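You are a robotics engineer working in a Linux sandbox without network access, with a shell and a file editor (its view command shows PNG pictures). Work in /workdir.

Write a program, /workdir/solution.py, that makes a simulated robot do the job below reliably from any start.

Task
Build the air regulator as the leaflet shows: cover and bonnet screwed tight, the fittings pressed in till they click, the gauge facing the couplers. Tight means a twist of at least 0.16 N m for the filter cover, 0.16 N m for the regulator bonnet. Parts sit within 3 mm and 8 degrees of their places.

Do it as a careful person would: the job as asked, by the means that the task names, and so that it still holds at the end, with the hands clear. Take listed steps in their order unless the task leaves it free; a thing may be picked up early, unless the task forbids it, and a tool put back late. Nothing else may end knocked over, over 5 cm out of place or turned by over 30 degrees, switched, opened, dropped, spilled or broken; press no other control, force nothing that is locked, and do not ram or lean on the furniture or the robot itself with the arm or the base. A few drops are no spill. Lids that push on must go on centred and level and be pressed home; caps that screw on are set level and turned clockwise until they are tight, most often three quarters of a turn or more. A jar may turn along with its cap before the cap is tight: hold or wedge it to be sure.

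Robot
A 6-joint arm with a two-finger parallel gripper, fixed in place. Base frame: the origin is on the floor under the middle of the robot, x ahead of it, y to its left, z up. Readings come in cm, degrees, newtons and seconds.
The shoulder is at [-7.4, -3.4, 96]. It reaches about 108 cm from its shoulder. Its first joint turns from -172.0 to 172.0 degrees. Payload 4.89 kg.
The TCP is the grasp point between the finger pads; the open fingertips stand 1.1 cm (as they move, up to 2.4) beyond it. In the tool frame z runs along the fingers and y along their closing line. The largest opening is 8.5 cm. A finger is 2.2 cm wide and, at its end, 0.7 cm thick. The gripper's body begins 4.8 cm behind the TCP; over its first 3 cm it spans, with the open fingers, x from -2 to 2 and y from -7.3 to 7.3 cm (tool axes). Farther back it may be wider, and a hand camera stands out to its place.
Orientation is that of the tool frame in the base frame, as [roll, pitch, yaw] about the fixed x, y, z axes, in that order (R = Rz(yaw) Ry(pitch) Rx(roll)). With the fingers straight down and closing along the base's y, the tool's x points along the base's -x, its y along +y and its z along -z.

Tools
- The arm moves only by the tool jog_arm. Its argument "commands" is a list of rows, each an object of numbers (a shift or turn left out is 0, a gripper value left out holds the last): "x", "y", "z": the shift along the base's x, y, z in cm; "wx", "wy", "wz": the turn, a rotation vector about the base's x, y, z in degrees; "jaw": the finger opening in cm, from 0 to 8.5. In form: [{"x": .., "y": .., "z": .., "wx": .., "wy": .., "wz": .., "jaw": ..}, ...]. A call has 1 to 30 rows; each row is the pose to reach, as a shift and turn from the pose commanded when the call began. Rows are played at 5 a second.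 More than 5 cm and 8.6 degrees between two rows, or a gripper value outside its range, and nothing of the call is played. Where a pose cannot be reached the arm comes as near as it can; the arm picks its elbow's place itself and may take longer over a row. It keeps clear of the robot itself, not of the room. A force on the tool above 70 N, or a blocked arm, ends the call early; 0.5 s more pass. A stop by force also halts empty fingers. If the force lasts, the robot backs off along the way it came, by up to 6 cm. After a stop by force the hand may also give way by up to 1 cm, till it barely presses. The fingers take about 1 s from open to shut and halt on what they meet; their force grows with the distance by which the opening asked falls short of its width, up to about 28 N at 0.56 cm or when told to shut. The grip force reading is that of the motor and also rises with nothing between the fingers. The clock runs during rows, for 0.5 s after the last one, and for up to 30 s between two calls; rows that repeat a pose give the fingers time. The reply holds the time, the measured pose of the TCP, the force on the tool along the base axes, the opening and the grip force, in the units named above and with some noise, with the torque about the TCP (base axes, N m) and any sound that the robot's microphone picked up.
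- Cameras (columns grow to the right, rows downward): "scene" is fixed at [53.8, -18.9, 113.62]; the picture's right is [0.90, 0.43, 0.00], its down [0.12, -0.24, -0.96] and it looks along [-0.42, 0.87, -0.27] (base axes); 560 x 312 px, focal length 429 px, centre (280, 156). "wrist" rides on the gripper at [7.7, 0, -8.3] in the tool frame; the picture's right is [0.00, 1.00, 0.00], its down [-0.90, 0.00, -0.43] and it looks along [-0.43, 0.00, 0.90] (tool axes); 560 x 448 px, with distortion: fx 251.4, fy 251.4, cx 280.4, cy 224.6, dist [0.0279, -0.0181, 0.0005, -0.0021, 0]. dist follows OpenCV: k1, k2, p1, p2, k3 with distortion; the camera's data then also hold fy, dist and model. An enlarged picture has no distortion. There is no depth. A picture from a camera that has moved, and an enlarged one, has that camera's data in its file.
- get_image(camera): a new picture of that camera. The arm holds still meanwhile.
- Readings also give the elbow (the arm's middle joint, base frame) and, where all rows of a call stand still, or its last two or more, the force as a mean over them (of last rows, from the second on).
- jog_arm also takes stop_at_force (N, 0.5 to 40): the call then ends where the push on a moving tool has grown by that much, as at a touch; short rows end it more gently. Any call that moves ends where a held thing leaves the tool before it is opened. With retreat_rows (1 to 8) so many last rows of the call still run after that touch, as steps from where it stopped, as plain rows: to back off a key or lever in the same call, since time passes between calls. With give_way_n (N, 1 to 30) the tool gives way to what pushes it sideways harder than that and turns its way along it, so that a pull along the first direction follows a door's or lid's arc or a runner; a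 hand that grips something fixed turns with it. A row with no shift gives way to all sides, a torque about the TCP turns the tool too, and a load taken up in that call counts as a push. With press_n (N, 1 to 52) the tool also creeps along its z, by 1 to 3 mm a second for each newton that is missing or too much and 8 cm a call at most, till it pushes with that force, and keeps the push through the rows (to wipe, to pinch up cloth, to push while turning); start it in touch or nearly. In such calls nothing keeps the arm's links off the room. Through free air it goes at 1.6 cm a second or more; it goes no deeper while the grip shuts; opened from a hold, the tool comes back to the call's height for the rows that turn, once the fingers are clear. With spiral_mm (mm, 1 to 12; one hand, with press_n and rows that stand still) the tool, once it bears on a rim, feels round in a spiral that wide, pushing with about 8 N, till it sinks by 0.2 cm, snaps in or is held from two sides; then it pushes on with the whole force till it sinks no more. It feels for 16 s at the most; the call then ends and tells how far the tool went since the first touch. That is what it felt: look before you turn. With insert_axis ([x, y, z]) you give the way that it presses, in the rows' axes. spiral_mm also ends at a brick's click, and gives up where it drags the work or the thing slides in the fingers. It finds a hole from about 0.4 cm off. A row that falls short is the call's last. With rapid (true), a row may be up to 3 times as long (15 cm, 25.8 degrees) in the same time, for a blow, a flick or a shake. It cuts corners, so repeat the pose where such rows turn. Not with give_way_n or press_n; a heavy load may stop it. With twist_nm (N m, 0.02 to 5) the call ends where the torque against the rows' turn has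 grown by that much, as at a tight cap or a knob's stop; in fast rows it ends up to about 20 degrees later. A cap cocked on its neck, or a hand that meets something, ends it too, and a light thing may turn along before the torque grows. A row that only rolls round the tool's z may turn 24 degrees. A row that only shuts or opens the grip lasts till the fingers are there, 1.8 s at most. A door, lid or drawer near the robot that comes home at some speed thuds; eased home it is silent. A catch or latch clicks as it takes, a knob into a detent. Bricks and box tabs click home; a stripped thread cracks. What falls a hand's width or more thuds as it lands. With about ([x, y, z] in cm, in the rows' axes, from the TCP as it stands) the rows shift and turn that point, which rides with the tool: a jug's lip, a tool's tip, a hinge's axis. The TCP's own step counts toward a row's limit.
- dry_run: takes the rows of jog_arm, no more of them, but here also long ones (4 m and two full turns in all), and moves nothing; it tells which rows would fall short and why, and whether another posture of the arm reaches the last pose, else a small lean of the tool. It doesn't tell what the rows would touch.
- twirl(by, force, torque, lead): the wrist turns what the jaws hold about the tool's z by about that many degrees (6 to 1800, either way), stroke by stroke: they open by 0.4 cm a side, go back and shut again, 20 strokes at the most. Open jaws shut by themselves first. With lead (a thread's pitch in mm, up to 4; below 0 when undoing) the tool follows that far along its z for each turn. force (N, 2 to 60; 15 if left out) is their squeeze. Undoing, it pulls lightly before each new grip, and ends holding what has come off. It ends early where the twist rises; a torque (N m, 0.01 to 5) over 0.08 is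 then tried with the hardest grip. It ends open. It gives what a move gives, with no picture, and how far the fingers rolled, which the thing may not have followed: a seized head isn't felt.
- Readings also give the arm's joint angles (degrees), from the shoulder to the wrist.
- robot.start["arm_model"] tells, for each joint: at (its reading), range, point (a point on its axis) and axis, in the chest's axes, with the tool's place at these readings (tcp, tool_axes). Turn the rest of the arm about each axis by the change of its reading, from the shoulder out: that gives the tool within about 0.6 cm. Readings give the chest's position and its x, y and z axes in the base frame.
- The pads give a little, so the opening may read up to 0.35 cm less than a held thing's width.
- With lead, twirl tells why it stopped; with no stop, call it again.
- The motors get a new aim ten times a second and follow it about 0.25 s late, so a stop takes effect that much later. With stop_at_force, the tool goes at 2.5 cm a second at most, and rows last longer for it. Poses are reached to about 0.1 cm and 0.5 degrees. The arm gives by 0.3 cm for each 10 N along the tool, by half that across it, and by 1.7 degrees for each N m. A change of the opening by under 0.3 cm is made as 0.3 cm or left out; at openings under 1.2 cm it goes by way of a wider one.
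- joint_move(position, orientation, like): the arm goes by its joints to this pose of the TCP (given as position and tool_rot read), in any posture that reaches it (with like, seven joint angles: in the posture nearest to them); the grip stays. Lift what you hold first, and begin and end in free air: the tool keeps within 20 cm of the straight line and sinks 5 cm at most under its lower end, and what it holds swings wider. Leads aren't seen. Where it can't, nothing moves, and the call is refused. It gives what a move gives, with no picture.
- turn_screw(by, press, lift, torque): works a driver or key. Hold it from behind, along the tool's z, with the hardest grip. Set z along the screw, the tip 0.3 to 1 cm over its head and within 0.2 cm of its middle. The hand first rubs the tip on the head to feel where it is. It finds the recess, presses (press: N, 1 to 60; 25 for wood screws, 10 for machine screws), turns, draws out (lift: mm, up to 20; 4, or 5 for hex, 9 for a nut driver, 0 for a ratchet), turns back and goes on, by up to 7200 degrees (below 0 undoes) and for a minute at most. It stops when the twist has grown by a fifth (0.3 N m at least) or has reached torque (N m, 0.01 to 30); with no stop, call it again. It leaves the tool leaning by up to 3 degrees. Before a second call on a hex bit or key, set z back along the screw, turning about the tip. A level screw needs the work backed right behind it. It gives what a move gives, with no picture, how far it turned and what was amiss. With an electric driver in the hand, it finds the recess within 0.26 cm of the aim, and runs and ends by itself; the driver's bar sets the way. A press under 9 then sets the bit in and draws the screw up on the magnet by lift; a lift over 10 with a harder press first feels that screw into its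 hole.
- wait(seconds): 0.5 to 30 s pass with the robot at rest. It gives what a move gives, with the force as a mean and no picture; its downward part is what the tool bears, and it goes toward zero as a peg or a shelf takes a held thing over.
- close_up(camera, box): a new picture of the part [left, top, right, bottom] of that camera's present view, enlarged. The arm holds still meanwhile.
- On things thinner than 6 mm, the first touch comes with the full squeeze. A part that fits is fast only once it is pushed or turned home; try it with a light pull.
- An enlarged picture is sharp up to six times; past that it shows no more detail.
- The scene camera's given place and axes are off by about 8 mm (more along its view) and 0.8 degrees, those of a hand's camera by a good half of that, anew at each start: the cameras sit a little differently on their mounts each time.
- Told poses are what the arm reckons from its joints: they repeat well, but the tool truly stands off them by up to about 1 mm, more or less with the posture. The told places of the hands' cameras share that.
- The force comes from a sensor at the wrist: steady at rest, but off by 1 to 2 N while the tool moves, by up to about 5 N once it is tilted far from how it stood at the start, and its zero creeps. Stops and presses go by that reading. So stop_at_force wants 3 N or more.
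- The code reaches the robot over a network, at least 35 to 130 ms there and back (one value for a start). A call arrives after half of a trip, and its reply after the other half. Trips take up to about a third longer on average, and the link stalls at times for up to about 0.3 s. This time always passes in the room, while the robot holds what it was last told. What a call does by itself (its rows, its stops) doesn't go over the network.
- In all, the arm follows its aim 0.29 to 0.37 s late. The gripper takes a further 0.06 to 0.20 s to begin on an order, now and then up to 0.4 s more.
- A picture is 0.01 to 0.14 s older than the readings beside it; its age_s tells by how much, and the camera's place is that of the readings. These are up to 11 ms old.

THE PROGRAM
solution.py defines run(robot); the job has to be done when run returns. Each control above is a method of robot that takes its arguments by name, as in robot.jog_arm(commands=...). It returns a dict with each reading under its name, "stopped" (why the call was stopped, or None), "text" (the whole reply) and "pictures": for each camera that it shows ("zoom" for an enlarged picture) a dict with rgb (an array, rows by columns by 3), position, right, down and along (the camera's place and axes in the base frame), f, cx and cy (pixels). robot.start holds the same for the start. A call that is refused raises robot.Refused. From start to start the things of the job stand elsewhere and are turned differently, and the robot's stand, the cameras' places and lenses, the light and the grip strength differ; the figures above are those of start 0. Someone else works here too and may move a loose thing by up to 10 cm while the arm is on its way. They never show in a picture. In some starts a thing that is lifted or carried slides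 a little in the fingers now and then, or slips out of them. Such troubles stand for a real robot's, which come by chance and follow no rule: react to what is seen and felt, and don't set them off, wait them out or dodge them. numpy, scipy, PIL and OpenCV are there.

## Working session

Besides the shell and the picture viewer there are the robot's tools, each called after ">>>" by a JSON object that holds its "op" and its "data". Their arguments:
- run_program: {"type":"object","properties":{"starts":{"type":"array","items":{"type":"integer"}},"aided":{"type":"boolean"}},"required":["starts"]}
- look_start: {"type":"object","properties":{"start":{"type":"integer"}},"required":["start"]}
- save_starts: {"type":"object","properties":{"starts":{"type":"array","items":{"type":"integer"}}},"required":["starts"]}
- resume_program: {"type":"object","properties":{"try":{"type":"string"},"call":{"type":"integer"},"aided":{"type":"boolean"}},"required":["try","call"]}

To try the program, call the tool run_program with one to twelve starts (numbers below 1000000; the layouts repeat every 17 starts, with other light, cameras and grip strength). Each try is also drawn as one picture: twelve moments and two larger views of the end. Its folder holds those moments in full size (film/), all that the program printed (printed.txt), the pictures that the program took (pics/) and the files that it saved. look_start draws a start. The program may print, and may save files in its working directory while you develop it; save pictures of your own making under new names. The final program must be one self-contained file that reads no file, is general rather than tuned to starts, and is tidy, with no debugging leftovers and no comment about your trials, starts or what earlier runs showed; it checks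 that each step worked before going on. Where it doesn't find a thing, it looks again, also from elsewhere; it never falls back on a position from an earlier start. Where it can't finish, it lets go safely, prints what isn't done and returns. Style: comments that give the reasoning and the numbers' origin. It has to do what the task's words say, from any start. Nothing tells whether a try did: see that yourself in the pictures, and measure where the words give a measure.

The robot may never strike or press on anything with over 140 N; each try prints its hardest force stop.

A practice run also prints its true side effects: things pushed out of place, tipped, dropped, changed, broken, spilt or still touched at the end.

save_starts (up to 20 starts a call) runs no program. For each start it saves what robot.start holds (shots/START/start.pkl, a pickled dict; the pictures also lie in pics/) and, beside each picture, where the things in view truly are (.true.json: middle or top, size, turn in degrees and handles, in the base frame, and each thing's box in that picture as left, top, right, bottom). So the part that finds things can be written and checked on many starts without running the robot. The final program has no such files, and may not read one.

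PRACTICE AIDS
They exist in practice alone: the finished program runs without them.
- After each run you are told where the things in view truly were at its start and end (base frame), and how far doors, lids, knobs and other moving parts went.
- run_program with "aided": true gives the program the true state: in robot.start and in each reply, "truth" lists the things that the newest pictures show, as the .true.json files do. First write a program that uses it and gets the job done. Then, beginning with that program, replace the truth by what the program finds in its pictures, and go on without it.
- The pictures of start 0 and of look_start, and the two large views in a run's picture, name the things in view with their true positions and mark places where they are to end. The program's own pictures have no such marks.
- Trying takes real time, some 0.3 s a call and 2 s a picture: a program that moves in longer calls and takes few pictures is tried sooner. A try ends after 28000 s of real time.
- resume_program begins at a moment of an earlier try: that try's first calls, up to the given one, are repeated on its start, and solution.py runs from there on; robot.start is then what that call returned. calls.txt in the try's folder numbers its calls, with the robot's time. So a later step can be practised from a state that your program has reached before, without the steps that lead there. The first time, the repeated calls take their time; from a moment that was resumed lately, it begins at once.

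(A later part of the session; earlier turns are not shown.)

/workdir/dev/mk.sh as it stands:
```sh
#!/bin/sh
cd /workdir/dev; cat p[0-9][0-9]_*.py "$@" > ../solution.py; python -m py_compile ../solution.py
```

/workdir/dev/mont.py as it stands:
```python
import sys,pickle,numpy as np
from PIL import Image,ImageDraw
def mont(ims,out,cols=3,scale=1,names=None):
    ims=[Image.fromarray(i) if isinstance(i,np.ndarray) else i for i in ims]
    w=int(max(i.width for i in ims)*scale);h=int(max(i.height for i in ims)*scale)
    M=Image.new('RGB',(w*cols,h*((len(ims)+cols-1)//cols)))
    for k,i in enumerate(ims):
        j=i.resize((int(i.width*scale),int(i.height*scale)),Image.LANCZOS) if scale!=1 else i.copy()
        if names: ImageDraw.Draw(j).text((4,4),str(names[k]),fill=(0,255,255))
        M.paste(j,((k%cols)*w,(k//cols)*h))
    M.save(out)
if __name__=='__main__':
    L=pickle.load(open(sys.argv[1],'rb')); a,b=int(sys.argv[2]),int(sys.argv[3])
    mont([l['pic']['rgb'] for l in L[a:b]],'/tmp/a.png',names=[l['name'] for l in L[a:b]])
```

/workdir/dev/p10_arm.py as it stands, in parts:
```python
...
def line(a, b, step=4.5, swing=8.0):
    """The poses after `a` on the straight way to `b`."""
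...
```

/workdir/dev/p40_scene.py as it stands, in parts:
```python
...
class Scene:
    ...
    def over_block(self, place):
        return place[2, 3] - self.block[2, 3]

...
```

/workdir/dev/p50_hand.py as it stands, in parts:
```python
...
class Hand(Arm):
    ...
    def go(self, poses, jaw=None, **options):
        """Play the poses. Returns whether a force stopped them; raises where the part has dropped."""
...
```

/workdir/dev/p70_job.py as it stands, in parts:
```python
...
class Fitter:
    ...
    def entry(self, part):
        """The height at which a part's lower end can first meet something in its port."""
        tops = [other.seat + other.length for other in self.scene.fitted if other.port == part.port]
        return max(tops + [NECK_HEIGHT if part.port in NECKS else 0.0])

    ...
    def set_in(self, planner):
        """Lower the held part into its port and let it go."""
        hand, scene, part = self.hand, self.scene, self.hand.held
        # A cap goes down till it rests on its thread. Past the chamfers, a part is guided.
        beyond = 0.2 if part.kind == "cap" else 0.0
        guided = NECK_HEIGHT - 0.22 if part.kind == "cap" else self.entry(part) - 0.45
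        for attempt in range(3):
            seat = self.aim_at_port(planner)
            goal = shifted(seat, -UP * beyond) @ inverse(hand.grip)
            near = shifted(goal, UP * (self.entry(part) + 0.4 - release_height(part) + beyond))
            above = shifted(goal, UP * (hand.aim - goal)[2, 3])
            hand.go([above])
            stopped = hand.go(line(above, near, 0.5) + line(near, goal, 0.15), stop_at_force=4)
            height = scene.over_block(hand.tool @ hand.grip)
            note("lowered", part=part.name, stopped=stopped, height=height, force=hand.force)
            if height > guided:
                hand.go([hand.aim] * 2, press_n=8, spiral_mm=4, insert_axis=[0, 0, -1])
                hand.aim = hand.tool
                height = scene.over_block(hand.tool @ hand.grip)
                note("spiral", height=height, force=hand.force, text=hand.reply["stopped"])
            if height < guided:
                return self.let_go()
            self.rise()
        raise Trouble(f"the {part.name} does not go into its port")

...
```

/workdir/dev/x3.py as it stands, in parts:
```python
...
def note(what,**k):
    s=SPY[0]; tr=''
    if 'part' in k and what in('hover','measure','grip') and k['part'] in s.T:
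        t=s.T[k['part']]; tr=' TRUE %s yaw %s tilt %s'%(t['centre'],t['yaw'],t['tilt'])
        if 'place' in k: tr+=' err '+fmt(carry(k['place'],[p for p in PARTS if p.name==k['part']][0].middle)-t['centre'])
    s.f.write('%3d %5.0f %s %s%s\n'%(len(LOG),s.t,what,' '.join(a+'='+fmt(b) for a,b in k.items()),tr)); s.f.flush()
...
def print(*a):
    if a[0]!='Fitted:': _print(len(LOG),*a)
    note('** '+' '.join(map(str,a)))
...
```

```bash
cd /workdir/dev; cat p45_find.py p50_hand.py
```

```text
# ----------------------------------------------------------------------------
# Finding things in pictures
# ----------------------------------------------------------------------------

def peaks(picture, name, point, radius, floor):
    """The pixels where a patch of that radius is most like the material, best first."""
    size = radius * picture.scale_at(point)
    shrink = max(1, int(size / 2))
    smooth = cv2.GaussianBlur(picture.like(name)[::shrink, ::shrink], (0, 0), size / shrink)
    window = np.ones((2 * int(2 * size / shrink) + 1,) * 2, np.uint8)
    rows, columns = np.nonzero((smooth >= cv2.dilate(smooth, window)) & (smooth > floor))
    return (np.column_stack([columns, rows]) * shrink)[np.argsort(-smooth[rows, columns])]


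def find_block(picture, top):
    """The block's pose from its red, yellow and blue rings, or None. `top` is its likely height."""
    middle = picture.at_height(picture.centre, top)
    red, yellow, blue = (picture.at_height(peaks(picture, name, middle, 0.9, 0.3)[:20], top) for name in RINGS)
    best, span = (0.45, None), PORTS["blue"][0] - PORTS["red"][0]
    for r, y, b in itertools.product(red, yellow, blue):
        if abs(math.dist(r, b) / span - 1) < 0.2 and math.dist((r + b) / 2, y) < 0.9:
            centre = picture.eye + ((r + y + b) / 3 - picture.eye) * span / math.dist(r, b)
            guess = pose(centre, turn(UP * azimuth(b - r))) @ pose((0, -PORTS["yellow"][1], 0))
            freedoms = on_level(0.5, 4) + [slide(unit(centre - picture.eye), 2.5)]
            place, quality = fit([picture], RING_MARKS, guess, freedoms)
            best = max(best, (quality, place), key=lambda pair: pair[0])
    return best[1]


def colour_match(picture, part, place, shifts=np.zeros((1, 2)), hidden=None, alone=True):
    """How well a part at `place` explains the picture's colours, for each of the pixel shifts.

    It is 1 where each visible point has its material and, for a part that rests `alone` on the
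    wood, the halo has none of the part's main one.
    """
    towards = unit(carry(inverse(place), picture.eye) - part.middle)
    points, materials, weights, halo = part.looks(tuple(np.round(towards * 4)))
    world = carry(place, np.vstack([points, halo]))
    pixels = picture.project(world) + shifts[:, None]
    seen = picture.shows(pixels, 0)
    if hidden is not None:
        seen &= ~hidden(world, picture.eye)
    columns, rows = np.clip(pixels + 0.5, 0, picture.size - 1).astype(int).T
    layers = np.r_[materials, np.full(len(halo), MATERIALS.index(part.colour))]
    likeness = picture.likeness[layers[:, None], rows, columns].T * seen
    count = len(points)
    inside = likeness[:, :count] @ weights / np.maximum(seen[:, :count] @ weights, 0.7 if alone else 0.3)
    return inside - 0.8 * alone * likeness[:, count:].sum(1) / np.maximum(seen[:, count:].sum(1), 0.5 * len(halo))


def is_upright(place):
    return abs(place[2, 2]) > 0.9


def in_view(picture, part, place, hidden):
    """Whether nearly all of a part at `place` would show in the picture."""
    points = carry(place, part.points[::9])
    return np.mean(picture.shows(picture.project(points)) & ~hidden(points, picture.eye)) > 0.8


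def rate(pictures, part, place, quality, hidden, alone=True):
    """A fitted part's score from its colours and its edges; a true find has 0.6 to 0.9."""
    match = np.mean([colour_match(picture, part, place, hidden=hidden, alone=alone)[0] for picture in pictures])
    return 0.65 * match + 0.35 * quality if alone else 0.4 * match + 0.6 * quality


def settle(pictures, part, place, reach, hidden):
    """Fit a resting part to the pictures that show it. Returns its pose and its score."""
    pictures = [p for p in pictures if p.shows(p.project(carry(place, part.middle)), 10)] or pictures
    pictures = [p for p in pictures if in_view(p, part, place, hidden)] or pictures
    freedoms = on_level(reach, 20 * reach)
    place, quality = fit(pictures, part, place, freedoms[:2] if is_upright(place) else freedoms, hidden)
    return place, rate(pictures, part, place, quality, hidden)


def guesses(picture, part, floor, hidden):
    """Rough poses, with their colour match, of a part that rests at the height `floor`."""
    seeds = peaks(picture, part.colour, picture.at_height(picture.centre, floor), 0.55 * part.radius, 0.4)
    seeds = seeds[~hidden(picture.at_height(seeds, floor + part.radius), picture.eye)][:8]
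    core = part.points[part.materials == MATERIALS.index(part.colour)].mean(0)
    steps = np.array(list(itertools.product(np.linspace(-1.2, 1.2, 9), repeat=2)))
    for seed, rest in itertools.product(seeds, part.rests):
        height = floor + carry(rest, core)[2]
        spot = picture.at_height(seed, height)
        shifts = steps * picture.scale_at(spot)
        for yaw in range(0, 360, 360 if is_upright(rest) else 15):
            place = pose(rotation=turn(UP * yaw)) @ rest
            place = shifted(place, spot - carry(place, core))
            scores = colour_match(picture, part, place, shifts)
            moved = picture.at_height(seed + shifts[scores.argmax()], height) - spot
            yield scores.max(), shifted(place, moved), rest is part.rests[0]


def sightings(pictures, part, floor, hidden):
    """The scores and the poses in which the pictures may show a resting part."""
    rough, tried = [guess for picture in pictures for guess in guesses(picture, part, floor, hidden)], []
    for match, place, usual in sorted(rough, key=lambda guess: -guess[0]):
        if match < 0.4 or len(tried) == 10:
            break
        if any(math.dist(carry(place, part.middle), carry(other, part.middle)) < 1.2
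               and angle_between(place[:3, 2], other[:3, 2]) < 40 and place[2, 0] * other[2, 0] >= 0
               for other in tried):
            continue
        tried.append(place)
        place, score = settle(pictures, part, place, 0.5, hidden)
        # From one side, a part in an odd posture can pass for another one.
        yield score - (0 if usual else 0.05), place


def take_stock(scene, pictures, hiders):
    """Bring the places of the loose parts up to date. Returns the parts that were seen."""
    hidden, claims = behind(scene.fixed() + hiders), []
    loose = [part for part in PARTS if part not in scene.fitted]
    for part in loose:
        claims += [(score, part, place, True) for score, place in sightings(pictures, part, scene.table, hidden)]
        known = scene.places.pop(part, None)
        if known is not None:
            place, score = settle(pictures, part, known, 0.4, hidden)
            claims.append((score, part, place, True))
            if not any(in_view(picture, part, known, hidden) for picture in pictures):
                claims.append((0.75, part, known, False))  # out of sight, it is taken to have stayed
    seen, taken = set(), []
    for score, part, place, sighted in sorted(claims, key=lambda claim: -claim[0]):
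        points = carry(place, part.points[::5])
        if (score > 0.5 and part not in scene.places
                and not any(np.mean(solid.distance(points) < -0.05) > 0.08 for solid in taken)):
            scene.places[part] = place
            taken += solids_of(part, place)
            seen |= {part} if sighted else set()
    return seen


class TableMap:
    """The pictures of the table, laid out flat round the block."""

    CELL, HALF = 0.25, (56, 40)

    def __init__(self, pictures, block):
        self.pictures = pictures
        self.corner = block @ pose((-self.HALF[0], -self.HALF[1], -BLOCK_HEIGHT))
        x, y = np.meshgrid(*(np.arange(0, 2 * half, self.CELL) for half in self.HALF))
        self.points = carry(self.corner, np.dstack([x, y, 0 * x]))

    def layer(self, material, height):
        """The likeness to a material, for things of that height; 0 where nothing was seen."""
        total, weights = 0.0, 1e-6
        for picture in self.pictures:
            pixels = picture.project(self.points + UP * height).astype(np.float32)
            weight = picture.shows(pixels) / np.sum((self.points - picture.eye)[..., :2] ** 2 + 50, -1) ** 2 * 1e6
            total = total + weight * cv2.remap(picture.like(material), pixels, None, cv2.INTER_LINEAR)
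            weights = weights + weight
        return np.float32(total / weights)

    def rectangles(self, layer, half, yaws, open_back=False):
        """The poses and scores of rectangles that are filled and have an empty border, best first."""
        steps = np.arange(-int((half[0] + 2) / self.CELL), int((half[0] + 2) / self.CELL) + 1) * self.CELL
        grid = np.dstack([*np.meshgrid(steps, steps), np.zeros((len(steps),) * 2)])
        scores = []
        for yaw in yaws:
            x, y, _ = np.moveaxis(grid @ turn(UP * yaw), -1, 0)
            beyond = np.maximum(np.abs(x) - half[0], np.abs(y) - half[1])
            inside, border = beyond < 0, (beyond >= 0) & (beyond < 1.2) & ((y < half[1]) | (not open_back))
            scores.append(cv2.filter2D(layer, -1, np.float32(inside / inside.sum() - border / border.sum())))
        best, turns = np.max(scores, 0), np.argmax(scores, 0)
        while True:
            cell = np.unravel_index(best.argmax(), best.shape)
            place = pose(self.points[cell], turn(UP * yaws[turns[cell]]) @ self.corner[:3, :3])
            yield place, best[cell]
            best[Solid(place, (half[0] + 2, half[1] + 2, 1)).distance(self.points) < 0] = -1

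    def stands(self):
        """The wooden stands as solids."""
        found = self.rectangles(self.layer("stand", STAND_HEIGHT), STAND_HALF, np.arange(0, 180, 3))
        tops = [fit(self.pictures, STAND_MARKS, shifted(place, UP * STAND_HEIGHT), on_level(0.5, 5))[0]
                for place, score in itertools.islice(found, 3) if score > 0.4]
        return [slab(top, np.add(STAND_HALF, 0.1), STAND_HEIGHT) for top in tops]

    def leaflet(self):
        """The leaflet, and the room behind it, as solids. The white card is found by its lower edge."""
        strip = (LEAFLET_HALF[0], 0.75)
        place, score = next(self.rectangles(self.layer("white", 0), strip, np.arange(-24, 24.1, 1.5), True))
        if score < 0.45:
            return []
        foot = place @ pose((0, -strip[1], 0))
        card = foot @ pose(rotation=turn((-LEAFLET_LEAN, 0, 0))) @ pose((0, 3.8, LEAFLET_HALF[1] - 2))
        wall = pose(carry(foot, (0, LEAFLET_DEPTH, 0)), self.corner[:3, :3]) @ pose((0, 20, 0))
        return [Solid(card, (LEAFLET_HALF[0] + 0.6, 4, LEAFLET_HALF[1] + 2.3)), Solid(wall, (100, 20, 100))]

# ----------------------------------------------------------------------------
# Moving the hand and its camera over the table
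# ----------------------------------------------------------------------------

def outline(gap, part=None, grip=None):
    """The balls of the hand, and of a part in it."""
    own = hand_balls(round(gap, 1))
    if part is None:
        return own
    points = carry(grip, part.points[::11])
    return np.vstack([own, np.column_stack([points, np.full(len(points), 0.1)])])


class Hand(Arm):
    """The arm, with ways that keep clear of the scene, and the wrist camera."""

    CRUISE = 6.8  # over the table: higher than any loose part, should one have been moved
    AIM = 11.0  # the angle between the tool's z and the camera's line to what it looks at

    def __init__(self, robot):
        super().__init__(robot)
        self.lens = robot.start["pictures"]["wrist"]
        self.mount = inverse(self.tool) @ camera_pose(self.lens)
        self.correction = np.eye(4)
        self.scene = None
        self.held = None  # the part in the fingers ...
        self.grip = None  # ... its pose in the tool frame ...
        self.width = 0.0  # ... and its width between the pads
        self.lost_at = None  # where a part last dropped
        self.wood = None  # the table's colour

    def room(self, tools, shape, solids, enough=0.7):
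        """The least gap round the balls `shape` and the wrist, for each tool pose; -1 where the
        pose is out of reach."""
        tools = np.asarray(tools)
        q, spare = self.kinematics.solve(tools)
        gaps, reached = np.full(len(tools), -1.0), spare > 3
        if reached.any():
            tools, housings = tools[reached], self.kinematics.housings(q[reached])
            points = shape[:, :3] @ tools[:, :3, :3].transpose(0, 2, 1) + tools[:, None, :3, 3]
            points, radii = np.hstack([points, housings]), np.r_[shape[:, 3], [5.5] * housings.shape[1]]
            # The table's height is known best, so the hand may come nearer to it.
            gaps[reached] = 3 * ((points[..., 2] - radii).min(1) - self.scene.table)
            low = shape[:, 2] > -7  # the fingers apart from the rest: each then has few things near it
            for chosen in (np.r_[low, [False] * housings.shape[1]], np.r_[~low, [True] * housings.shape[1]]):
                gaps[reached] = np.minimum(gaps[reached], clearance(points[:, chosen], radii[chosen], solids, enough))
        return gaps

    def sweep(self, a, b):
        """Close poses from `a` to `b`. The TCP goes straight while the tool turns as the
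        joints would turn it, which never winds the wrist into its stop."""
        (qa, qb), spare = self.kinematics.solve([a, b])
        if spare.min() < 0:
            return None
        count = 1 + int(max(np.abs(qb - qa).sum() / 3, gap_between(a, b)[0]))
        shares = np.arange(1, count)[:, None] / count
        return [pose(*pair) for pair in zip(a[:3, 3] + (b - a)[:3, 3] * shares,
                                            self.kinematics.rotations(qa + (qb - qa) * shares))] + [b]

    def smooth(self, poses):
        q, spare = self.kinematics.solve(poses)
        return spare.min() > 0 and np.abs(np.diff(q, axis=0)).max() < 20

    def cruising(self, tool, shape):
        """How far the tool has to rise to clear the loose parts."""
        return self.scene.table + self.CRUISE - (carry(tool, shape[:, :3])[:, 2] - shape[:, 3]).min()

    def route(self, start, goal, shape, without=None):
        """The rows to `goal`: up, across as low as the scene lets, and down. None if there is no way."""
        if self.scene is None:
            across = self.sweep(start, goal)
            return thinned(start, across) if across and self.smooth([start] + across) else None
        solids = self.scene.solids(without)
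        inward = unit((self.kinematics.base - (start + goal)[:3, 3] / 2) * (1, 1, 0))
        for extra in (0, 2, 4, 7, 11, 16, 22):
            a, b = (shifted(t, UP * max(0, self.cruising(t, shape) + extra)) for t in (start, goal))
            straight = self.sweep(a, b)
            # A bend towards the robot goes round the leaflet, and one away from it round its own base.
            for bend in (0, 10, -10, 20) if straight else ():
                across = [shifted(t, inward * bend * math.sin(math.pi * (k + 1) / len(straight)))
                          for k, t in enumerate(straight)]
                poses = line(start, a, 1) + across + line(b, goal, 1)
                if ((bend == 0 or len(across) > 3 * abs(bend)) and self.smooth([start] + poses)
                        and self.room([a] + across, shape, solids, 1.2).min() > 1.0):
                    return thinned(start, poses, (a, b))
        return None

    def way_to(self, goal, jaw=None):
        shape = outline(max(self.gap, self.jaw if jaw is None else jaw), self.held, self.grip)
        return self.route(self.aim, goal, shape, self.held)

    def go(self, poses, jaw=None, **options):
        """Play the poses. Returns whether a force stopped them; raises where the part has dropped."""
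        stopped = self.play(poses, jaw, **options)
        if self.held is not None and (self.gap < self.width - 0.6 or "left the tool" in (stopped or "")):
            part, self.held = self.held, None
            self.lost_at = carry(self.tool @ self.grip, part.middle)
            raise Trouble(f"the {part.name} slipped out of the fingers")
        return stopped

    def travel(self, goal, jaw=None):
        rows = self.way_to(goal, jaw)
        if rows is None:
            raise Trouble("no free way")
        # The fingers change their opening only once the hand has risen.
        low = 0 if jaw is None or self.scene is None else sum(1 for _ in itertools.takewhile(
            lambda t: math.dist(t[:2, 3], self.aim[:2, 3]) < 0.01 and t[2, 3] > self.aim[2, 3], rows[:-1]))
        stopped = self.go(rows[:low]) or self.go(rows[low:] + [goal], jaw)
        if stopped:
            raise Trouble("stopped on the way: " + stopped)

    def view(self, point, distance, yaw, lean):
        """The tool pose from which the camera sees `point` in the middle of the field above the fingers."""
        rotation = frame(-UP, heading(yaw))
        rotation = turn(-rotation[:, 1] * lean) @ rotation
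        ray = rotation @ turn((0, -self.AIM, 0)) @ UP
        return pose(point - distance * ray - rotation @ self.mount[:3, 3], rotation)

    def face(self, point, distance, yaws, leans=(0, 12, 24, 36, 46)):
        """Bring the camera over a point, as upright as the arm's reach and the scene allow."""
        for lean, yaw in itertools.product(leans, yaws):
            goal = self.view(point, distance, yaw, lean)
            jaw = 8.5 if self.held is None else None
            if self.kinematics.solve([goal])[1][0] > 4 and self.way_to(goal, jaw):
                return self.travel(goal, jaw)
        raise Trouble("no view of that place")

    def shoot(self, points=None):
        """An enlarged picture that just holds the points, or else of the field above the fingers."""
        size = np.array(self.lens["rgb"].shape[1::-1])
        if points is None:
            # The open fingertips come into view 35 degrees from the tool's z.
            points = carry(self.tool @ pose(self.mount[:3, 3]),
                           [turn((0, -angle, 0)) @ UP * 30 for angle in (2 * self.AIM - 34, 34)])
        local = carry(inverse(self.tool @ self.mount @ self.correction), points)
        pixels = self.lens["f"] * local[:, :2] / np.maximum(local[:, 2:], 1) + (self.lens["cx"], self.lens["cy"])
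        low, high = np.clip(pixels.min(0), 0, size), np.clip(pixels.max(0), 0, size)
        span = size * max(1 / 6, ((high - low) / size).max())
        corner = np.clip((low + high - span) / 2, 0, size - span)
        reply = self.robot.close_up(camera="wrist", box=[int(v) for v in (*corner, *(corner + span))])
        picture = Picture(reply["pictures"]["zoom"], self.correction)
        picture.sort_colours(self.wood)
        # The arm is at rest and free now, so the next rows count from where it truly is.
        self.aim = self.tool = picture.told @ inverse(self.mount)
        return picture


def around(centre, radius):
    return centre + radius * np.vstack([np.eye(3), -np.eye(3)])


def thinned(start, poses, corners=()):
    """As few of the poses as the limit on a row (5 cm, 8.6 degrees) allows."""
    rows = [start]
    for here, then in zip(poses, poses[1:]):
        distance, angle = gap_between(rows[-1], then)
        corner = any(np.allclose(here, t) for t in corners) and gap_between(rows[-1], here)[0] > 0.5
        if distance > 4.5 or angle > 8 or corner:
            rows.append(here)
    return rows[1:] + poses[-1:]
```

```bash
cd /workdir/dev; cat p60_grasps.py; cat lib.py; ls ../runs/015_start2
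```

```text
# ----------------------------------------------------------------------------
# Choosing grasps. A part that lies has to be turned upright in the hand, so
# the fingers lean by about 45 degrees both at the table and at the port.
# ----------------------------------------------------------------------------

PLAYS = (0.55, 0.3)  # how far each finger stands off a part before it closes: as a rule, and in a tight spot
LETTING_GO = 0.7  # how much the fingers open to let go
LEAST_ROOM = 0.12
THREAD = 0.5  # how far a cap sinks while it is screwed on


def release_height(part):
    """Where the fingers let a part go. A cap then rests on its thread; the others drop the rest of the way."""
    return part.seat + {"cap": THREAD, "insert": 0.2, "fitting": 0.6}[part.kind]


class Grasp:
    """A way to take a part. `bite` is the length of the line along which the pads touch it."""

    def __init__(self, tool, place, hold, lean, bite):
        self.tool, self.grip = tool, inverse(tool) @ place
        self.width, self.spare, self.lean, self.bite = hold.width, hold.spare, lean, bite
        self.opening = min(hold.width + 2 * PLAYS[0], 8.5)
        # A long bite keeps the part from turning between the pads.
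        self.score = 0.5 * min(bite, 2.2) - 6e-5 * lean ** 2 - 0.5 * hold.spare


def under_pads(points, width, margin=0.0):
    """Which points, in the tool frame, lie between the two pads."""
    back = fingertip(width) - points[:, 2]
    return (np.abs(points[:, 0]) < PAD_HALF + margin) & (back > -margin) & (back < PAD_LENGTH + margin)


def grasps(part, place, floor):
    """Grasps of a resting part with a level closing line, at many leans from the plumb line."""
    for hold in part.holds:
        contact = carry(place, hold.line)
        axis, leans = unit(contact[-1] - contact[0]), range(-60, 61, 15 if hold.spare else 5)
        if hold.across is not None:
            sides = [sign * place[:3, :3] @ hold.across for sign in (1, -1)]
        elif is_upright(place):
            sides = [unit(np.cross(axis, heading(yaw))) for yaw in range(0, 360, 15)]
            leans = () if hold.spare else (-45, -30, -15, 0, 15, 30)
        else:
            sides = [sign * unit(np.cross(UP, axis)) for sign in (1, -1)]
        tip = fingertip(hold.width)
        for y, lean in itertools.product((y for y in sides if abs(y[2]) < 0.3), leans):
            z = turn(y * lean) @ unit(y * y[2] - UP)
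            rotation = np.column_stack([np.cross(y, z), y, z])
            for along in np.arange(-0.15, hold.length + 0.7, 0.3):
                tool = pose(contact[0] + along * axis - z * (tip - PAD_HALF), rotation)
                lowest = carry(tool, [(x, 0, tip) for x in (-PAD_HALF, PAD_HALF)])[:, 2].min()
                tool = shifted(tool, UP * max(0, floor + 0.2 - lowest))
                bite = under_pads(carry(inverse(tool), contact), hold.width).mean() * hold.length
                if bite < (0.8 if hold.spare else 1.1):
                    continue
                # No thicker piece of the part may come between the pads.
                skin = carry(inverse(tool) @ place, part.points)
                if np.abs(skin[under_pads(skin, hold.width, 0.15), 1]).max(initial=0) < hold.width / 2 + 0.05:
                    yield Grasp(tool, place, hold, lean, bite)


def merit(room):
    """The worth of some room round the fingers: the first millimetres count most."""
    return np.where(room > LEAST_ROOM, 1.5 * np.sqrt(np.clip(room, 0, 0.6)), -np.inf)


class Planner:
    """Finds a grasp that suits both the place where a part is and the one where it is to go."""

    GOOD = 2.1  # a grasp with a lower score is worth laying the part down anew

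    def __init__(self, hand, part):
        self.hand, self.part, self.scene = hand, part, hand.scene
        self.refresh()

    def refresh(self):
        self.solids = self.scene.solids(self.part)
        self.seats = spins(self.scene.port(self.part.port, release_height(self.part)), 10)
        self.known = {}

    def room(self, tools, gap, solids=None):
        """The room at each pose, where the hand can also go straight up from it."""
        tools, shape = np.array(tools), outline(gap)
        rooms = self.hand.room(tools, shape, self.solids if solids is None else solids)
        for height in (2.0, 5.0, 9.0):
            free = rooms > LEAST_ROOM
            if free.any():
                raised = pose(UP * height) @ tools[free]
                rooms[free] = np.minimum(rooms[free], 2 * self.hand.room(raised, shape, self.solids))
        return rooms

    def picks(self, place):
        """The grasps for which there is room at `place`, best first."""
        lowest = carry(place, self.part.points)[:, 2].min()
        found = list(grasps(self.part, place, self.scene.table if lowest < self.scene.table + 1 else lowest))
        solids = self.solids + solids_of(self.part, place)
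        for width in {grasp.width for grasp in found}:
            group = [grasp for grasp in found if grasp.width == width]
            openings = np.minimum(width + 2 * np.array(PLAYS), 8.5)
            merits = np.array([merit(self.room([grasp.tool for grasp in group], opening, solids))
                               for opening in openings])
            for grasp, column in zip(group, merits.T):
                grasp.opening, grasp.score = openings[column.argmax()], grasp.score + column.max()
        return sorted((grasp for grasp in found if grasp.score > -np.inf), key=lambda grasp: -grasp.score)

    def at_port(self, grip, width):
        """The merit of each turn of the seated part, held with this grip."""
        return merit(self.room(self.seats @ inverse(grip), width + LETTING_GO))

    def port_merit(self, grasp):
        """The merit of the grasp at the port. A hand that leans little stays well over the table."""
        key = (grasp.width, *np.round(grasp.grip[:3, 2:], 2).ravel())
        lean = angle_between(-grasp.grip[:3, 2], UP)
        if grasp.spare or lean > 90:
            return -np.inf
            self.known[key] = self.at_port(grasp.grip, grasp.width).max() - 6e-5 * lean ** 2

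    def seat_for(self, grip, width, start):
        """The seated pose that leaves most room and takes the least turning from the tool pose `start`."""
        tools = self.seats @ inverse(grip)
        q, _ = self.hand.kinematics.solve(np.concatenate([[start], tools]))
        merits = self.at_port(grip, width) - 0.0007 * np.abs(q[1:] - q[0]).sum(1)
        for k in np.argsort(-merits)[:8]:
            if merits[k] > -np.inf and self.hand.route(start, shifted(tools[k], UP * 6),
                                                       outline(width, self.part, grip), self.part):
                return self.seats[k]
        return None

    def usable(self, grasp):
        return self.hand.way_to(shifted(grasp.tool, UP * self.hand.cruising(grasp.tool, outline(grasp.opening))),
                                grasp.opening) is not None

    def direct(self, picks):
        """The score of the best grasp with which the part goes straight to its port, and that grasp."""
        best = (-np.inf, None)
        for grasp in picks:
            if grasp.score + merit(1.0) - 6e-5 * angle_between(-grasp.grip[:3, 2], UP) ** 2 < best[0] + 0.02:
                continue
            score = grasp.score + self.port_merit(grasp)
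            if (score > best[0] + 0.02 and self.usable(grasp)
                    and self.seat_for(grasp.grip, grasp.width, grasp.tool) is not None):
                best = (score, grasp)
        return best

    def spots(self, away):
        """Free spots on the table round the block, the nearest to the part first."""
        grid = carry(self.scene.block, [(x, y, 1 - BLOCK_HEIGHT) for x in range(-30, 31, 3) for y in range(-18, 19, 3)])
        free = clearance(grid[:, None], 0, self.solids, 9)
        if away is not None:
            free = np.minimum(free, np.linalg.norm(grid - away, axis=1) - 6)
        here = carry(self.scene.places[self.part], self.part.middle)
        costs = np.linalg.norm(grid - here, axis=1) - 8 * free + 100 * (free < 5)
        chosen = []
        for spot in grid[np.argsort(costs)][:np.sum(free >= 5)]:
            if all(math.dist(spot, other) > 8 for other in chosen):
                chosen.append(spot - UP)
        return chosen[:12]

    def detour(self, picks, away=None):
        """A grasp, and a resting pose to lay the part down in, from which it can go to its port.

        Returns them after the score that the second grasp will have."""
        firsts = list({(g.width, g.lean // 10, *np.round(g.tool[:3, 1] * 2)): g for g in picks[::-1]}.values())
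        firsts = sorted(firsts, key=lambda grasp: -grasp.score)[:30]
        layings = np.array([pose(spot, turn(UP * yaw)) for spot in self.spots(away) for yaw in range(0, 360, 20)])
        options = []
        for rest in self.part.rests if len(layings) else ():
            seconds = sorted(((g.score + self.port_merit(g), g) for g in grasps(self.part, rest, 0.0)),
                             key=lambda pair: -pair[0])
            seconds = list({g.lean: (score, g) for score, g in seconds[::-1] if score > -np.inf}.values())[-6:]
            goals = layings @ rest
            if not seconds:
                continue
            then = np.max([score + merit(self.room(goals @ inverse(g.grip), g.opening)) for score, g in seconds], 0)
            good = np.nonzero(then > max(then.max() - 0.25, -99))[0]
            for grasp in firsts if len(good) else ():
                tools = goals[good] @ inverse(grasp.grip)
                q, _ = self.hand.kinematics.solve(np.concatenate([[grasp.tool], tools]))
                total = (grasp.score + then[good] + merit(self.room(tools, grasp.width + LETTING_GO))
                         - 0.001 * np.abs(q[1:] - q[0]).sum(1) - 0.3 * (rest is not self.part.rests[0]))
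                options.append((total.max(), then[good][total.argmax()], grasp, goals[good][total.argmax()]))
        for total, score, grasp, goal in sorted(options, key=lambda option: -option[0])[:12]:
            if total > -np.inf and self.usable(grasp) and self.hand.route(
                    grasp.tool, goal @ inverse(grasp.grip), outline(grasp.width, self.part, grasp.grip), self.part):
                return score, grasp, goal
        return -np.inf, None, None
import pickle,glob,sys,time,json
for f in sorted(glob.glob('/workdir/dev/p[0-9][0-9]_*.py')): exec(compile(open(f).read(),f,'exec'))
from mont import mont
np.set_printoptions(precision=3,suppress=True,linewidth=200)
def runs():
    for f in sorted(glob.glob('/workdir/runs/00[78]_*/log.pkl')): yield f.split('/')[-2],pickle.load(open(f,'rb'))
def draw(rgb,pic,shape,place,col=(0,255,0),k=1,hidden=None):
    im=np.ascontiguousarray(rgb) if k==1 else cv2.resize(rgb,None,fx=k,fy=k,interpolation=cv2.INTER_CUBIC)
    pts,_=shape.edges(carry(inverse(place),pic.eye),0.12); w=carry(place,pts)
    if hidden is not None: w=w[~hidden(w,pic.eye)]
    for p in pic.project(w):
        x,y=np.round((p+.5)*k-.5).astype(int)
        if 0<=x<im.shape[1] and 0<=y<im.shape[0]: im[y,x]=col
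    return im
BY={p.name:p for p in PARTS}
def logs(pat):
    for f in sorted(glob.glob('/workdir/runs/'+pat+'/log.pkl')): yield f.split('/')[-2],pickle.load(open(f,'rb'))
def tagged(L,t): return [r for n,k,r in L if r.get('tag')==t]
def rgb(r): return r['pictures']['zoom']['rgb']
calls.txt
film
film.png
log2.pkl
notes.txt
pics
printed.txt
solution.py
```

View /workdir/runs/015_start2/film.png

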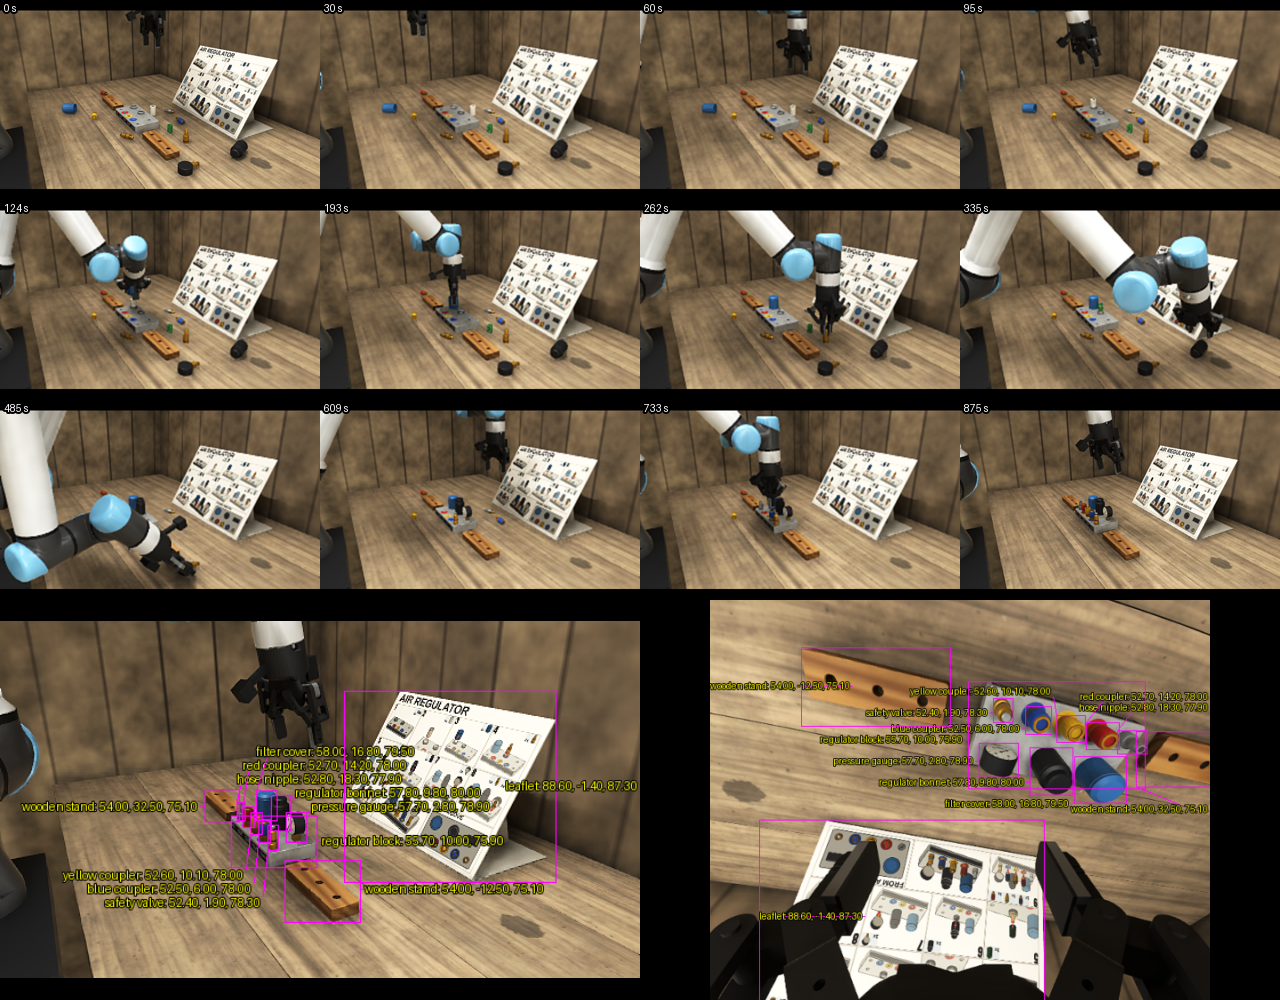

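```bash
cd /workdir; python - <<'E'
import pickle
L=pickle.load(open('runs/015_start2/log2.pkl','rb'))['log']
for i in (42,64,74,75,170,171,182,203,204,231,232,241,244):
    n,k,r=L[i]; print(i+1,n,{a:b for a,b in k.items() if a!='commands'},len(k.get('commands',[])));print('   ',r['text'][:900].replace('\n',' | '))
print(L[171][2].keys())
E
du -sh runs; df -h /workdir | tail -1
```

```text
43 jog_arm {'stop_at_force': 4} 15
    time: 86.4 | position: [58.04, 16.82, 81.04] | tool_rot: [179.9, -0.1, -4.9] | wrist_force: [-0.1, -0.3, 1.2] | wrist_torque: [0.04, -0.02, 0.0] | finger_gap: 2.36 | grip_force: 30.4 | joint angles: [3.8, 24.0, 0.0, 115.1, 139.2, 90.1, -171.3] | elbow: [23.21, 1.81, 134.81] | joints allow a turn about the tool's z of: [340.0, 0.0] | chest position: [0.0, -0.01, 96.0] | chest axes: [[1.0, 0.0, 0.0], [0.0, 1.0, 0.0], [0.0, 0.0, 1.0]]
65 jog_arm {'stop_at_force': 4} 2
    time: 131.9 | position: [57.79, 16.07, 79.72] | tool_rot: [-179.7, 44.9, -109.7] | wrist_force: [-3.1, -1.4, -1.2] | wrist_torque: [0.17, -0.49, -0.27] | finger_gap: 4.2 | grip_force: 27.6 | joint angles: [-16.9, 29.0, 0.0, 131.1, 163.2, 45.2, -85.8] | elbow: [25.9, -5.29, 133.22] | joints allow a turn about the tool's z of: [260.0, -90.0] | chest position: [0.0, -0.01, 96.0] | chest axes: [[1.0, 0.0, 0.0], [0.0, 1.0, 0.0], [0.0, 0.0, 1.0]] | stopped in row 2: the force on the tool changed by as much as was asked; the commanded pose now lies on the row's line, as far along as the tool got
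75 twirl {'by': 600, 'force': 20, 'torque': 0.25, 'lead': 1.6} 0
    time: 192.7 | position: [58.09, 16.84, 81.2] | tool_rot: [180.0, -0.7, 160.6] | wrist_force: [0.7, 0.2, -0.2] | mean force: [0.43, 0.25, 0.04] | wrist_torque: [-0.01, 0.1, -0.01] | finger_gap: 6.16 | grip_force: 0.1 | joint angles: [3.6, 24.0, 0.0, 114.3, 137.7, 89.7, 23.0] | elbow: [23.2, 1.8, 134.81] | chest position: [0.0, -0.01, 96.0] | chest axes: [[1.0, 0.0, 0.0], [0.0, 1.0, 0.0], [0.0, 0.0, 1.0]] | fingers rolled: 600.0 | strokes: 5
76 twirl {'by': 600, 'force': 20, 'torque': 0.25, 'lead': 1.6} 0
    time: 234.8 | position: [58.17, 16.91, 81.14] | tool_rot: [-179.7, -0.1, 99.7] | wrist_force: [0.9, 0.6, -0.1] | mean force: [0.82, 0.59, -0.06] | wrist_torque: [-0.07, 0.12, -0.02] | finger_gap: 6.16 | grip_force: 0.0 | joint angles: [3.8, 24.1, 0.0, 114.5, 138.3, 89.9, 84.1] | elbow: [23.3, 1.81, 134.81] | chest position: [0.0, -0.01, 96.0] | chest axes: [[1.0, 0.0, 0.0], [0.0, 1.0, 0.0], [0.0, 0.0, 1.0]] | fingers rolled: 434.0 | strokes: 5 | stopped: the twist at the wrist rose to the torque asked for
171 jog_arm {'stop_at_force': 4} 17
    time: 502.3 | position: [56.62, 2.27, 82.21] | tool_rot: [-179.7, 45.0, -150.6] | wrist_force: [-3.5, 0.7, -1.7] | wrist_torque: [0.0, -0.29, -0.21] | finger_gap: 4.2 | grip_force: 29.2 | joint angles: [-31.3, 27.3, 0.0, 145.2, 198.7, 52.1, -51.5] | elbow: [22.98, -9.51, 133.79] | joints allow a turn about the tool's z of: [220.0, -120.0] | chest position: [0.0, -0.01, 96.0] | chest axes: [[1.0, 0.0, 0.0], [0.0, 1.0, 0.0], [0.0, 0.0, 1.0]] | stopped in row 15: the force on the tool changed by as much as was asked; the commanded pose now lies on the row's line, as far along as the tool got
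172 jog_arm {'press_n': 8, 'spiral_mm': 4, 'insert_axis': [0, 0, -1]} 2
    time: 520.7 | position: [56.41, 2.36, 81.03] | tool_rot: [-179.0, 45.2, -147.5] | wrist_force: [-7.0, -0.7, 6.1] | mean force: [-2.83, 0.46, 5.27] | wrist_torque: [0.15, -0.52, -0.15] | finger_gap: 4.2 | grip_force: 28.1 | joint angles: [-32.0, 29.6, 0.0, 145.0, 199.1, 50.7, -55.3] | elbow: [24.2, -10.51, 132.99] | joints allow a turn about the tool's z of: [230.0, -120.0] | the tool went since the first touch: [-0.22, 0.07, -0.17] | chest position: [-0.02, -0.01, 96.0] | chest axes: [[1.0, 0.0, 0.0002], [0.0, 1.0, 0.0], [-0.0002, 0.0, 1.0]]
183 jog_arm {'stop_at_force': 22} 16
    time: 547.1 | position: [57.53, 3.03, 81.94] | tool_rot: [-180.0, -0.4, -92.3] | wrist_force: [0.1, -0.1, 0.4] | wrist_torque: [-0.04, 0.07, -0.03] | finger_gap: 2.2 | grip_force: 29.2 | joint angles: [-11.5, 19.9, 0.0, 119.7, 139.6, 90.4, -99.2] | elbow: [20.29, -2.19, 135.99] | joints allow a turn about the tool's z of: [270.0, -70.0] | chest position: [0.0, -0.01, 96.0] | chest axes: [[1.0, 0.0, 0.0], [0.0, 1.0, 0.0], [0.0, 0.0, 1.0]] | heard: snap | stopped in row 12: the force on the tool changed by as much as was asked; the commanded pose now lies on the row's line, as far along as the tool got
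204 jog_arm {'stop_at_force': 4} 17
    time: 581.1 | position: [51.25, 0.65, 80.84] | tool_rot: [-179.8, -78.3, 57.7] | wrist_force: [-7.0, -1.8, -4.8] | wrist_torque: [0.54, -0.57, -0.77] | finger_gap: 1.56 | grip_force: 27.6 | joint angles: [-51.4, 30.8, 0.0, 136.6, 109.4, 22.5, 30.0] | elbow: [20.09, -16.6, 132.49] | joints allow a turn about the tool's z of: [140.0, -200.0] | chest position: [0.0, -0.01, 96.0] | chest axes: [[1.0, 0.0, 0.0], [0.0, 1.0, 0.0], [0.0, 0.0, 1.0]] | stopped in row 14: the force on the tool changed by as much as was asked; the commanded pose now lies on the row's line, as far along as the tool got
205 jog_arm {'press_n': 8, 'spiral_mm': 4, 'insert_axis': [0, 0, -1]} 2
    time: 584.8 | position: [51.16, 0.53, 80.1] | tool_rot: [177.7, -79.4, 60.0] | wrist_force: [-7.1, -2.1, -4.2] | mean force: [-6.98, -2.79, -0.06] | wrist_torque: [0.57, -0.63, -0.82] | finger_gap: 1.56 | grip_force: 28.0 | joint angles: [-51.8, 32.8, 0.0, 136.2, 108.3, 22.1, 27.1] | elbow: [20.79, -17.6, 131.7] | joints allow a turn about the tool's z of: [150.0, -200.0] | the tool went since the first touch: [-0.07, -0.04, -0.53] | chest position: [0.0, -0.01, 96.0] | chest axes: [[1.0, 0.0, 0.0], [0.0, 1.0, 0.0], [0.0, 0.0, 1.0]] | stopped in row 2: it sank and bears again, or is held from two sides; the commanded pose is now the measured one
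232 jog_arm {'stop_at_force': 4} 17
    time: 637.4 | position: [52.01, 20.32, 79.7] | tool_rot: [-180.0, -70.1, -62.3] | wrist_force: [-1.5, 2.7, -2.0] | wrist_torque: [-0.26, -0.18, -0.02] | finger_gap: 1.88 | grip_force: 30.5 | joint angles: [34.4, 42.0, 0.0, 116.9, 141.1, 159.1, -71.0] | elbow: [29.09, 16.59, 127.6] | joints allow a turn about the tool's z of: [120.0, -20.0] | chest position: [0.0, -0.01, 96.0] | chest axes: [[1.0, 0.0, 0.0], [0.0, 1.0, 0.0], [0.0, 0.0, 1.0]] | stopped in row 16: the force on the tool changed by as much as was asked; the commanded pose now lies on the row's line, as far along as the tool got
233 jog_arm {'press_n': 8, 'spiral_mm': 4, 'insert_axis': [0, 0, -1]} 2
    time: 655.8 | position: [51.94, 19.99, 78.65] | tool_rot: [-179.6, -70.3, -65.0] | wrist_force: [-1.0, 10.4, 5.1] | mean force: [-1.25, 2.81, 4.93] | wrist_torque: [-0.45, -0.29, 0.02] | finger_gap: 1.88 | grip_force: 30.7 | joint angles: [34.0, 43.0, 0.0, 115.4, 135.8, 158.5, -65.8] | elbow: [29.63, 16.8, 127.09] | joints allow a turn about the tool's z of: [120.0, -20.0] | the tool went since the first touch: [-0.07, -0.34, -0.05] | chest position: [-0.01, 0.0, 96.0] | chest axes: [[1.0, 0.0, 0.0001], [0.0, 1.0, -0.0001], [-0.0001, 0.0001, 1.0]]
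242 jog_arm {'stop_at_force': 20} 17
    time: 674.9 | position: [52.85, 18.37, 82.9] | tool_rot: [-180.0, -0.3, -138.3] | wrist_force: [0.0, -0.7, 2.0] | wrist_torque: [0.11, 0.09, -0.01] | finger_gap: 0.0 | grip_force: 27.3 | joint angles: [6.0, 17.4, 0.0, 121.2, 138.4, 90.2, -35.6] | elbow: [18.6, 2.0, 136.6] | joints allow a turn about the tool's z of: [210.0, -140.0] | chest position: [0.0, -0.01, 96.0] | chest axes: [[1.0, 0.0, 0.0001], [0.0, 1.0, 0.0], [-0.0001, 0.0, 1.0]] | stopped in row 15: the force on the tool changed by as much as was asked; the commanded pose now lies on the row's line, as far along as the tool got
245 jog_arm {'stop_at_force': 32} 21
    time: 681.8 | position: [52.75, 18.39, 82.81] | tool_rot: [179.9, 0.2, -138.3] | wrist_force: [0.7, 0.5, 2.0] | wrist_torque: [-0.07, 0.13, -0.01] | finger_gap: 0.0 | grip_force: 27.0 | joint angles: [5.9, 17.3, 0.0, 121.7, 139.1, 89.8, -35.8] | elbow: [18.48, 2.0, 136.58] | joints allow a turn about the tool's z of: [210.0, -140.0] | chest position: [0.0, -0.01, 96.0] | chest axes: [[1.0, 0.0, 0.0001], [0.0, 1.0, 0.0], [-0.0001, 0.0, 1.0]] | heard: snap | stopped in row 19: the force on the tool changed by as much as was asked; the commanded pose now lies on the row's line, as far along as the tool got
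dict_keys(['stopped', 'text', 'time', 'position', 'tool_rot', 'wrist_force', 'mean force', 'wrist_torque', 'finger_gap', 'grip_force', 'joint angles', 'elbow', "joints allow a turn about the tool's z of", 'the tool went since the first touch', 'chest position', 'chest axes', 'truth', 'pictures'])
925M	runs
/dev/vda        252G  2.4G   79G   3% /
```

```bash
cd /workdir/dev; python - <<'E'
s=open('p70_job.py').read()
old=s[s.index("            if height > guided:\n                hand.go([hand.aim] * 2, press_n=8"):s.index("            if height < guided:")]
new='''            if guided < height < self.entry(part) + 0.15:
                # A chamfer takes 7 N to draw the loose block into line.
                hand.go(line(hand.aim, goal, 0.1), stop_at_force=10)
                height = scene.over_block(hand.tool @ hand.grip)
                note("firmer", stopped=hand.reply["stopped"], height=height, force=hand.force)
            if guided < height < self.entry(part) + 0.15:
                hand.go([hand.aim] * 2, press_n=8, spiral_mm=4, insert_axis=[0, 0, -1])
                hand.aim = hand.tool
                height = scene.over_block(hand.tool @ hand.grip)
                note("spiral", height=height, force=hand.force, text=hand.reply["stopped"])
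'''
s=s.replace(old,new)
open('p70_job.py','w').write(s)
E
./mk.sh x3.py
```

```text
(no output)
```

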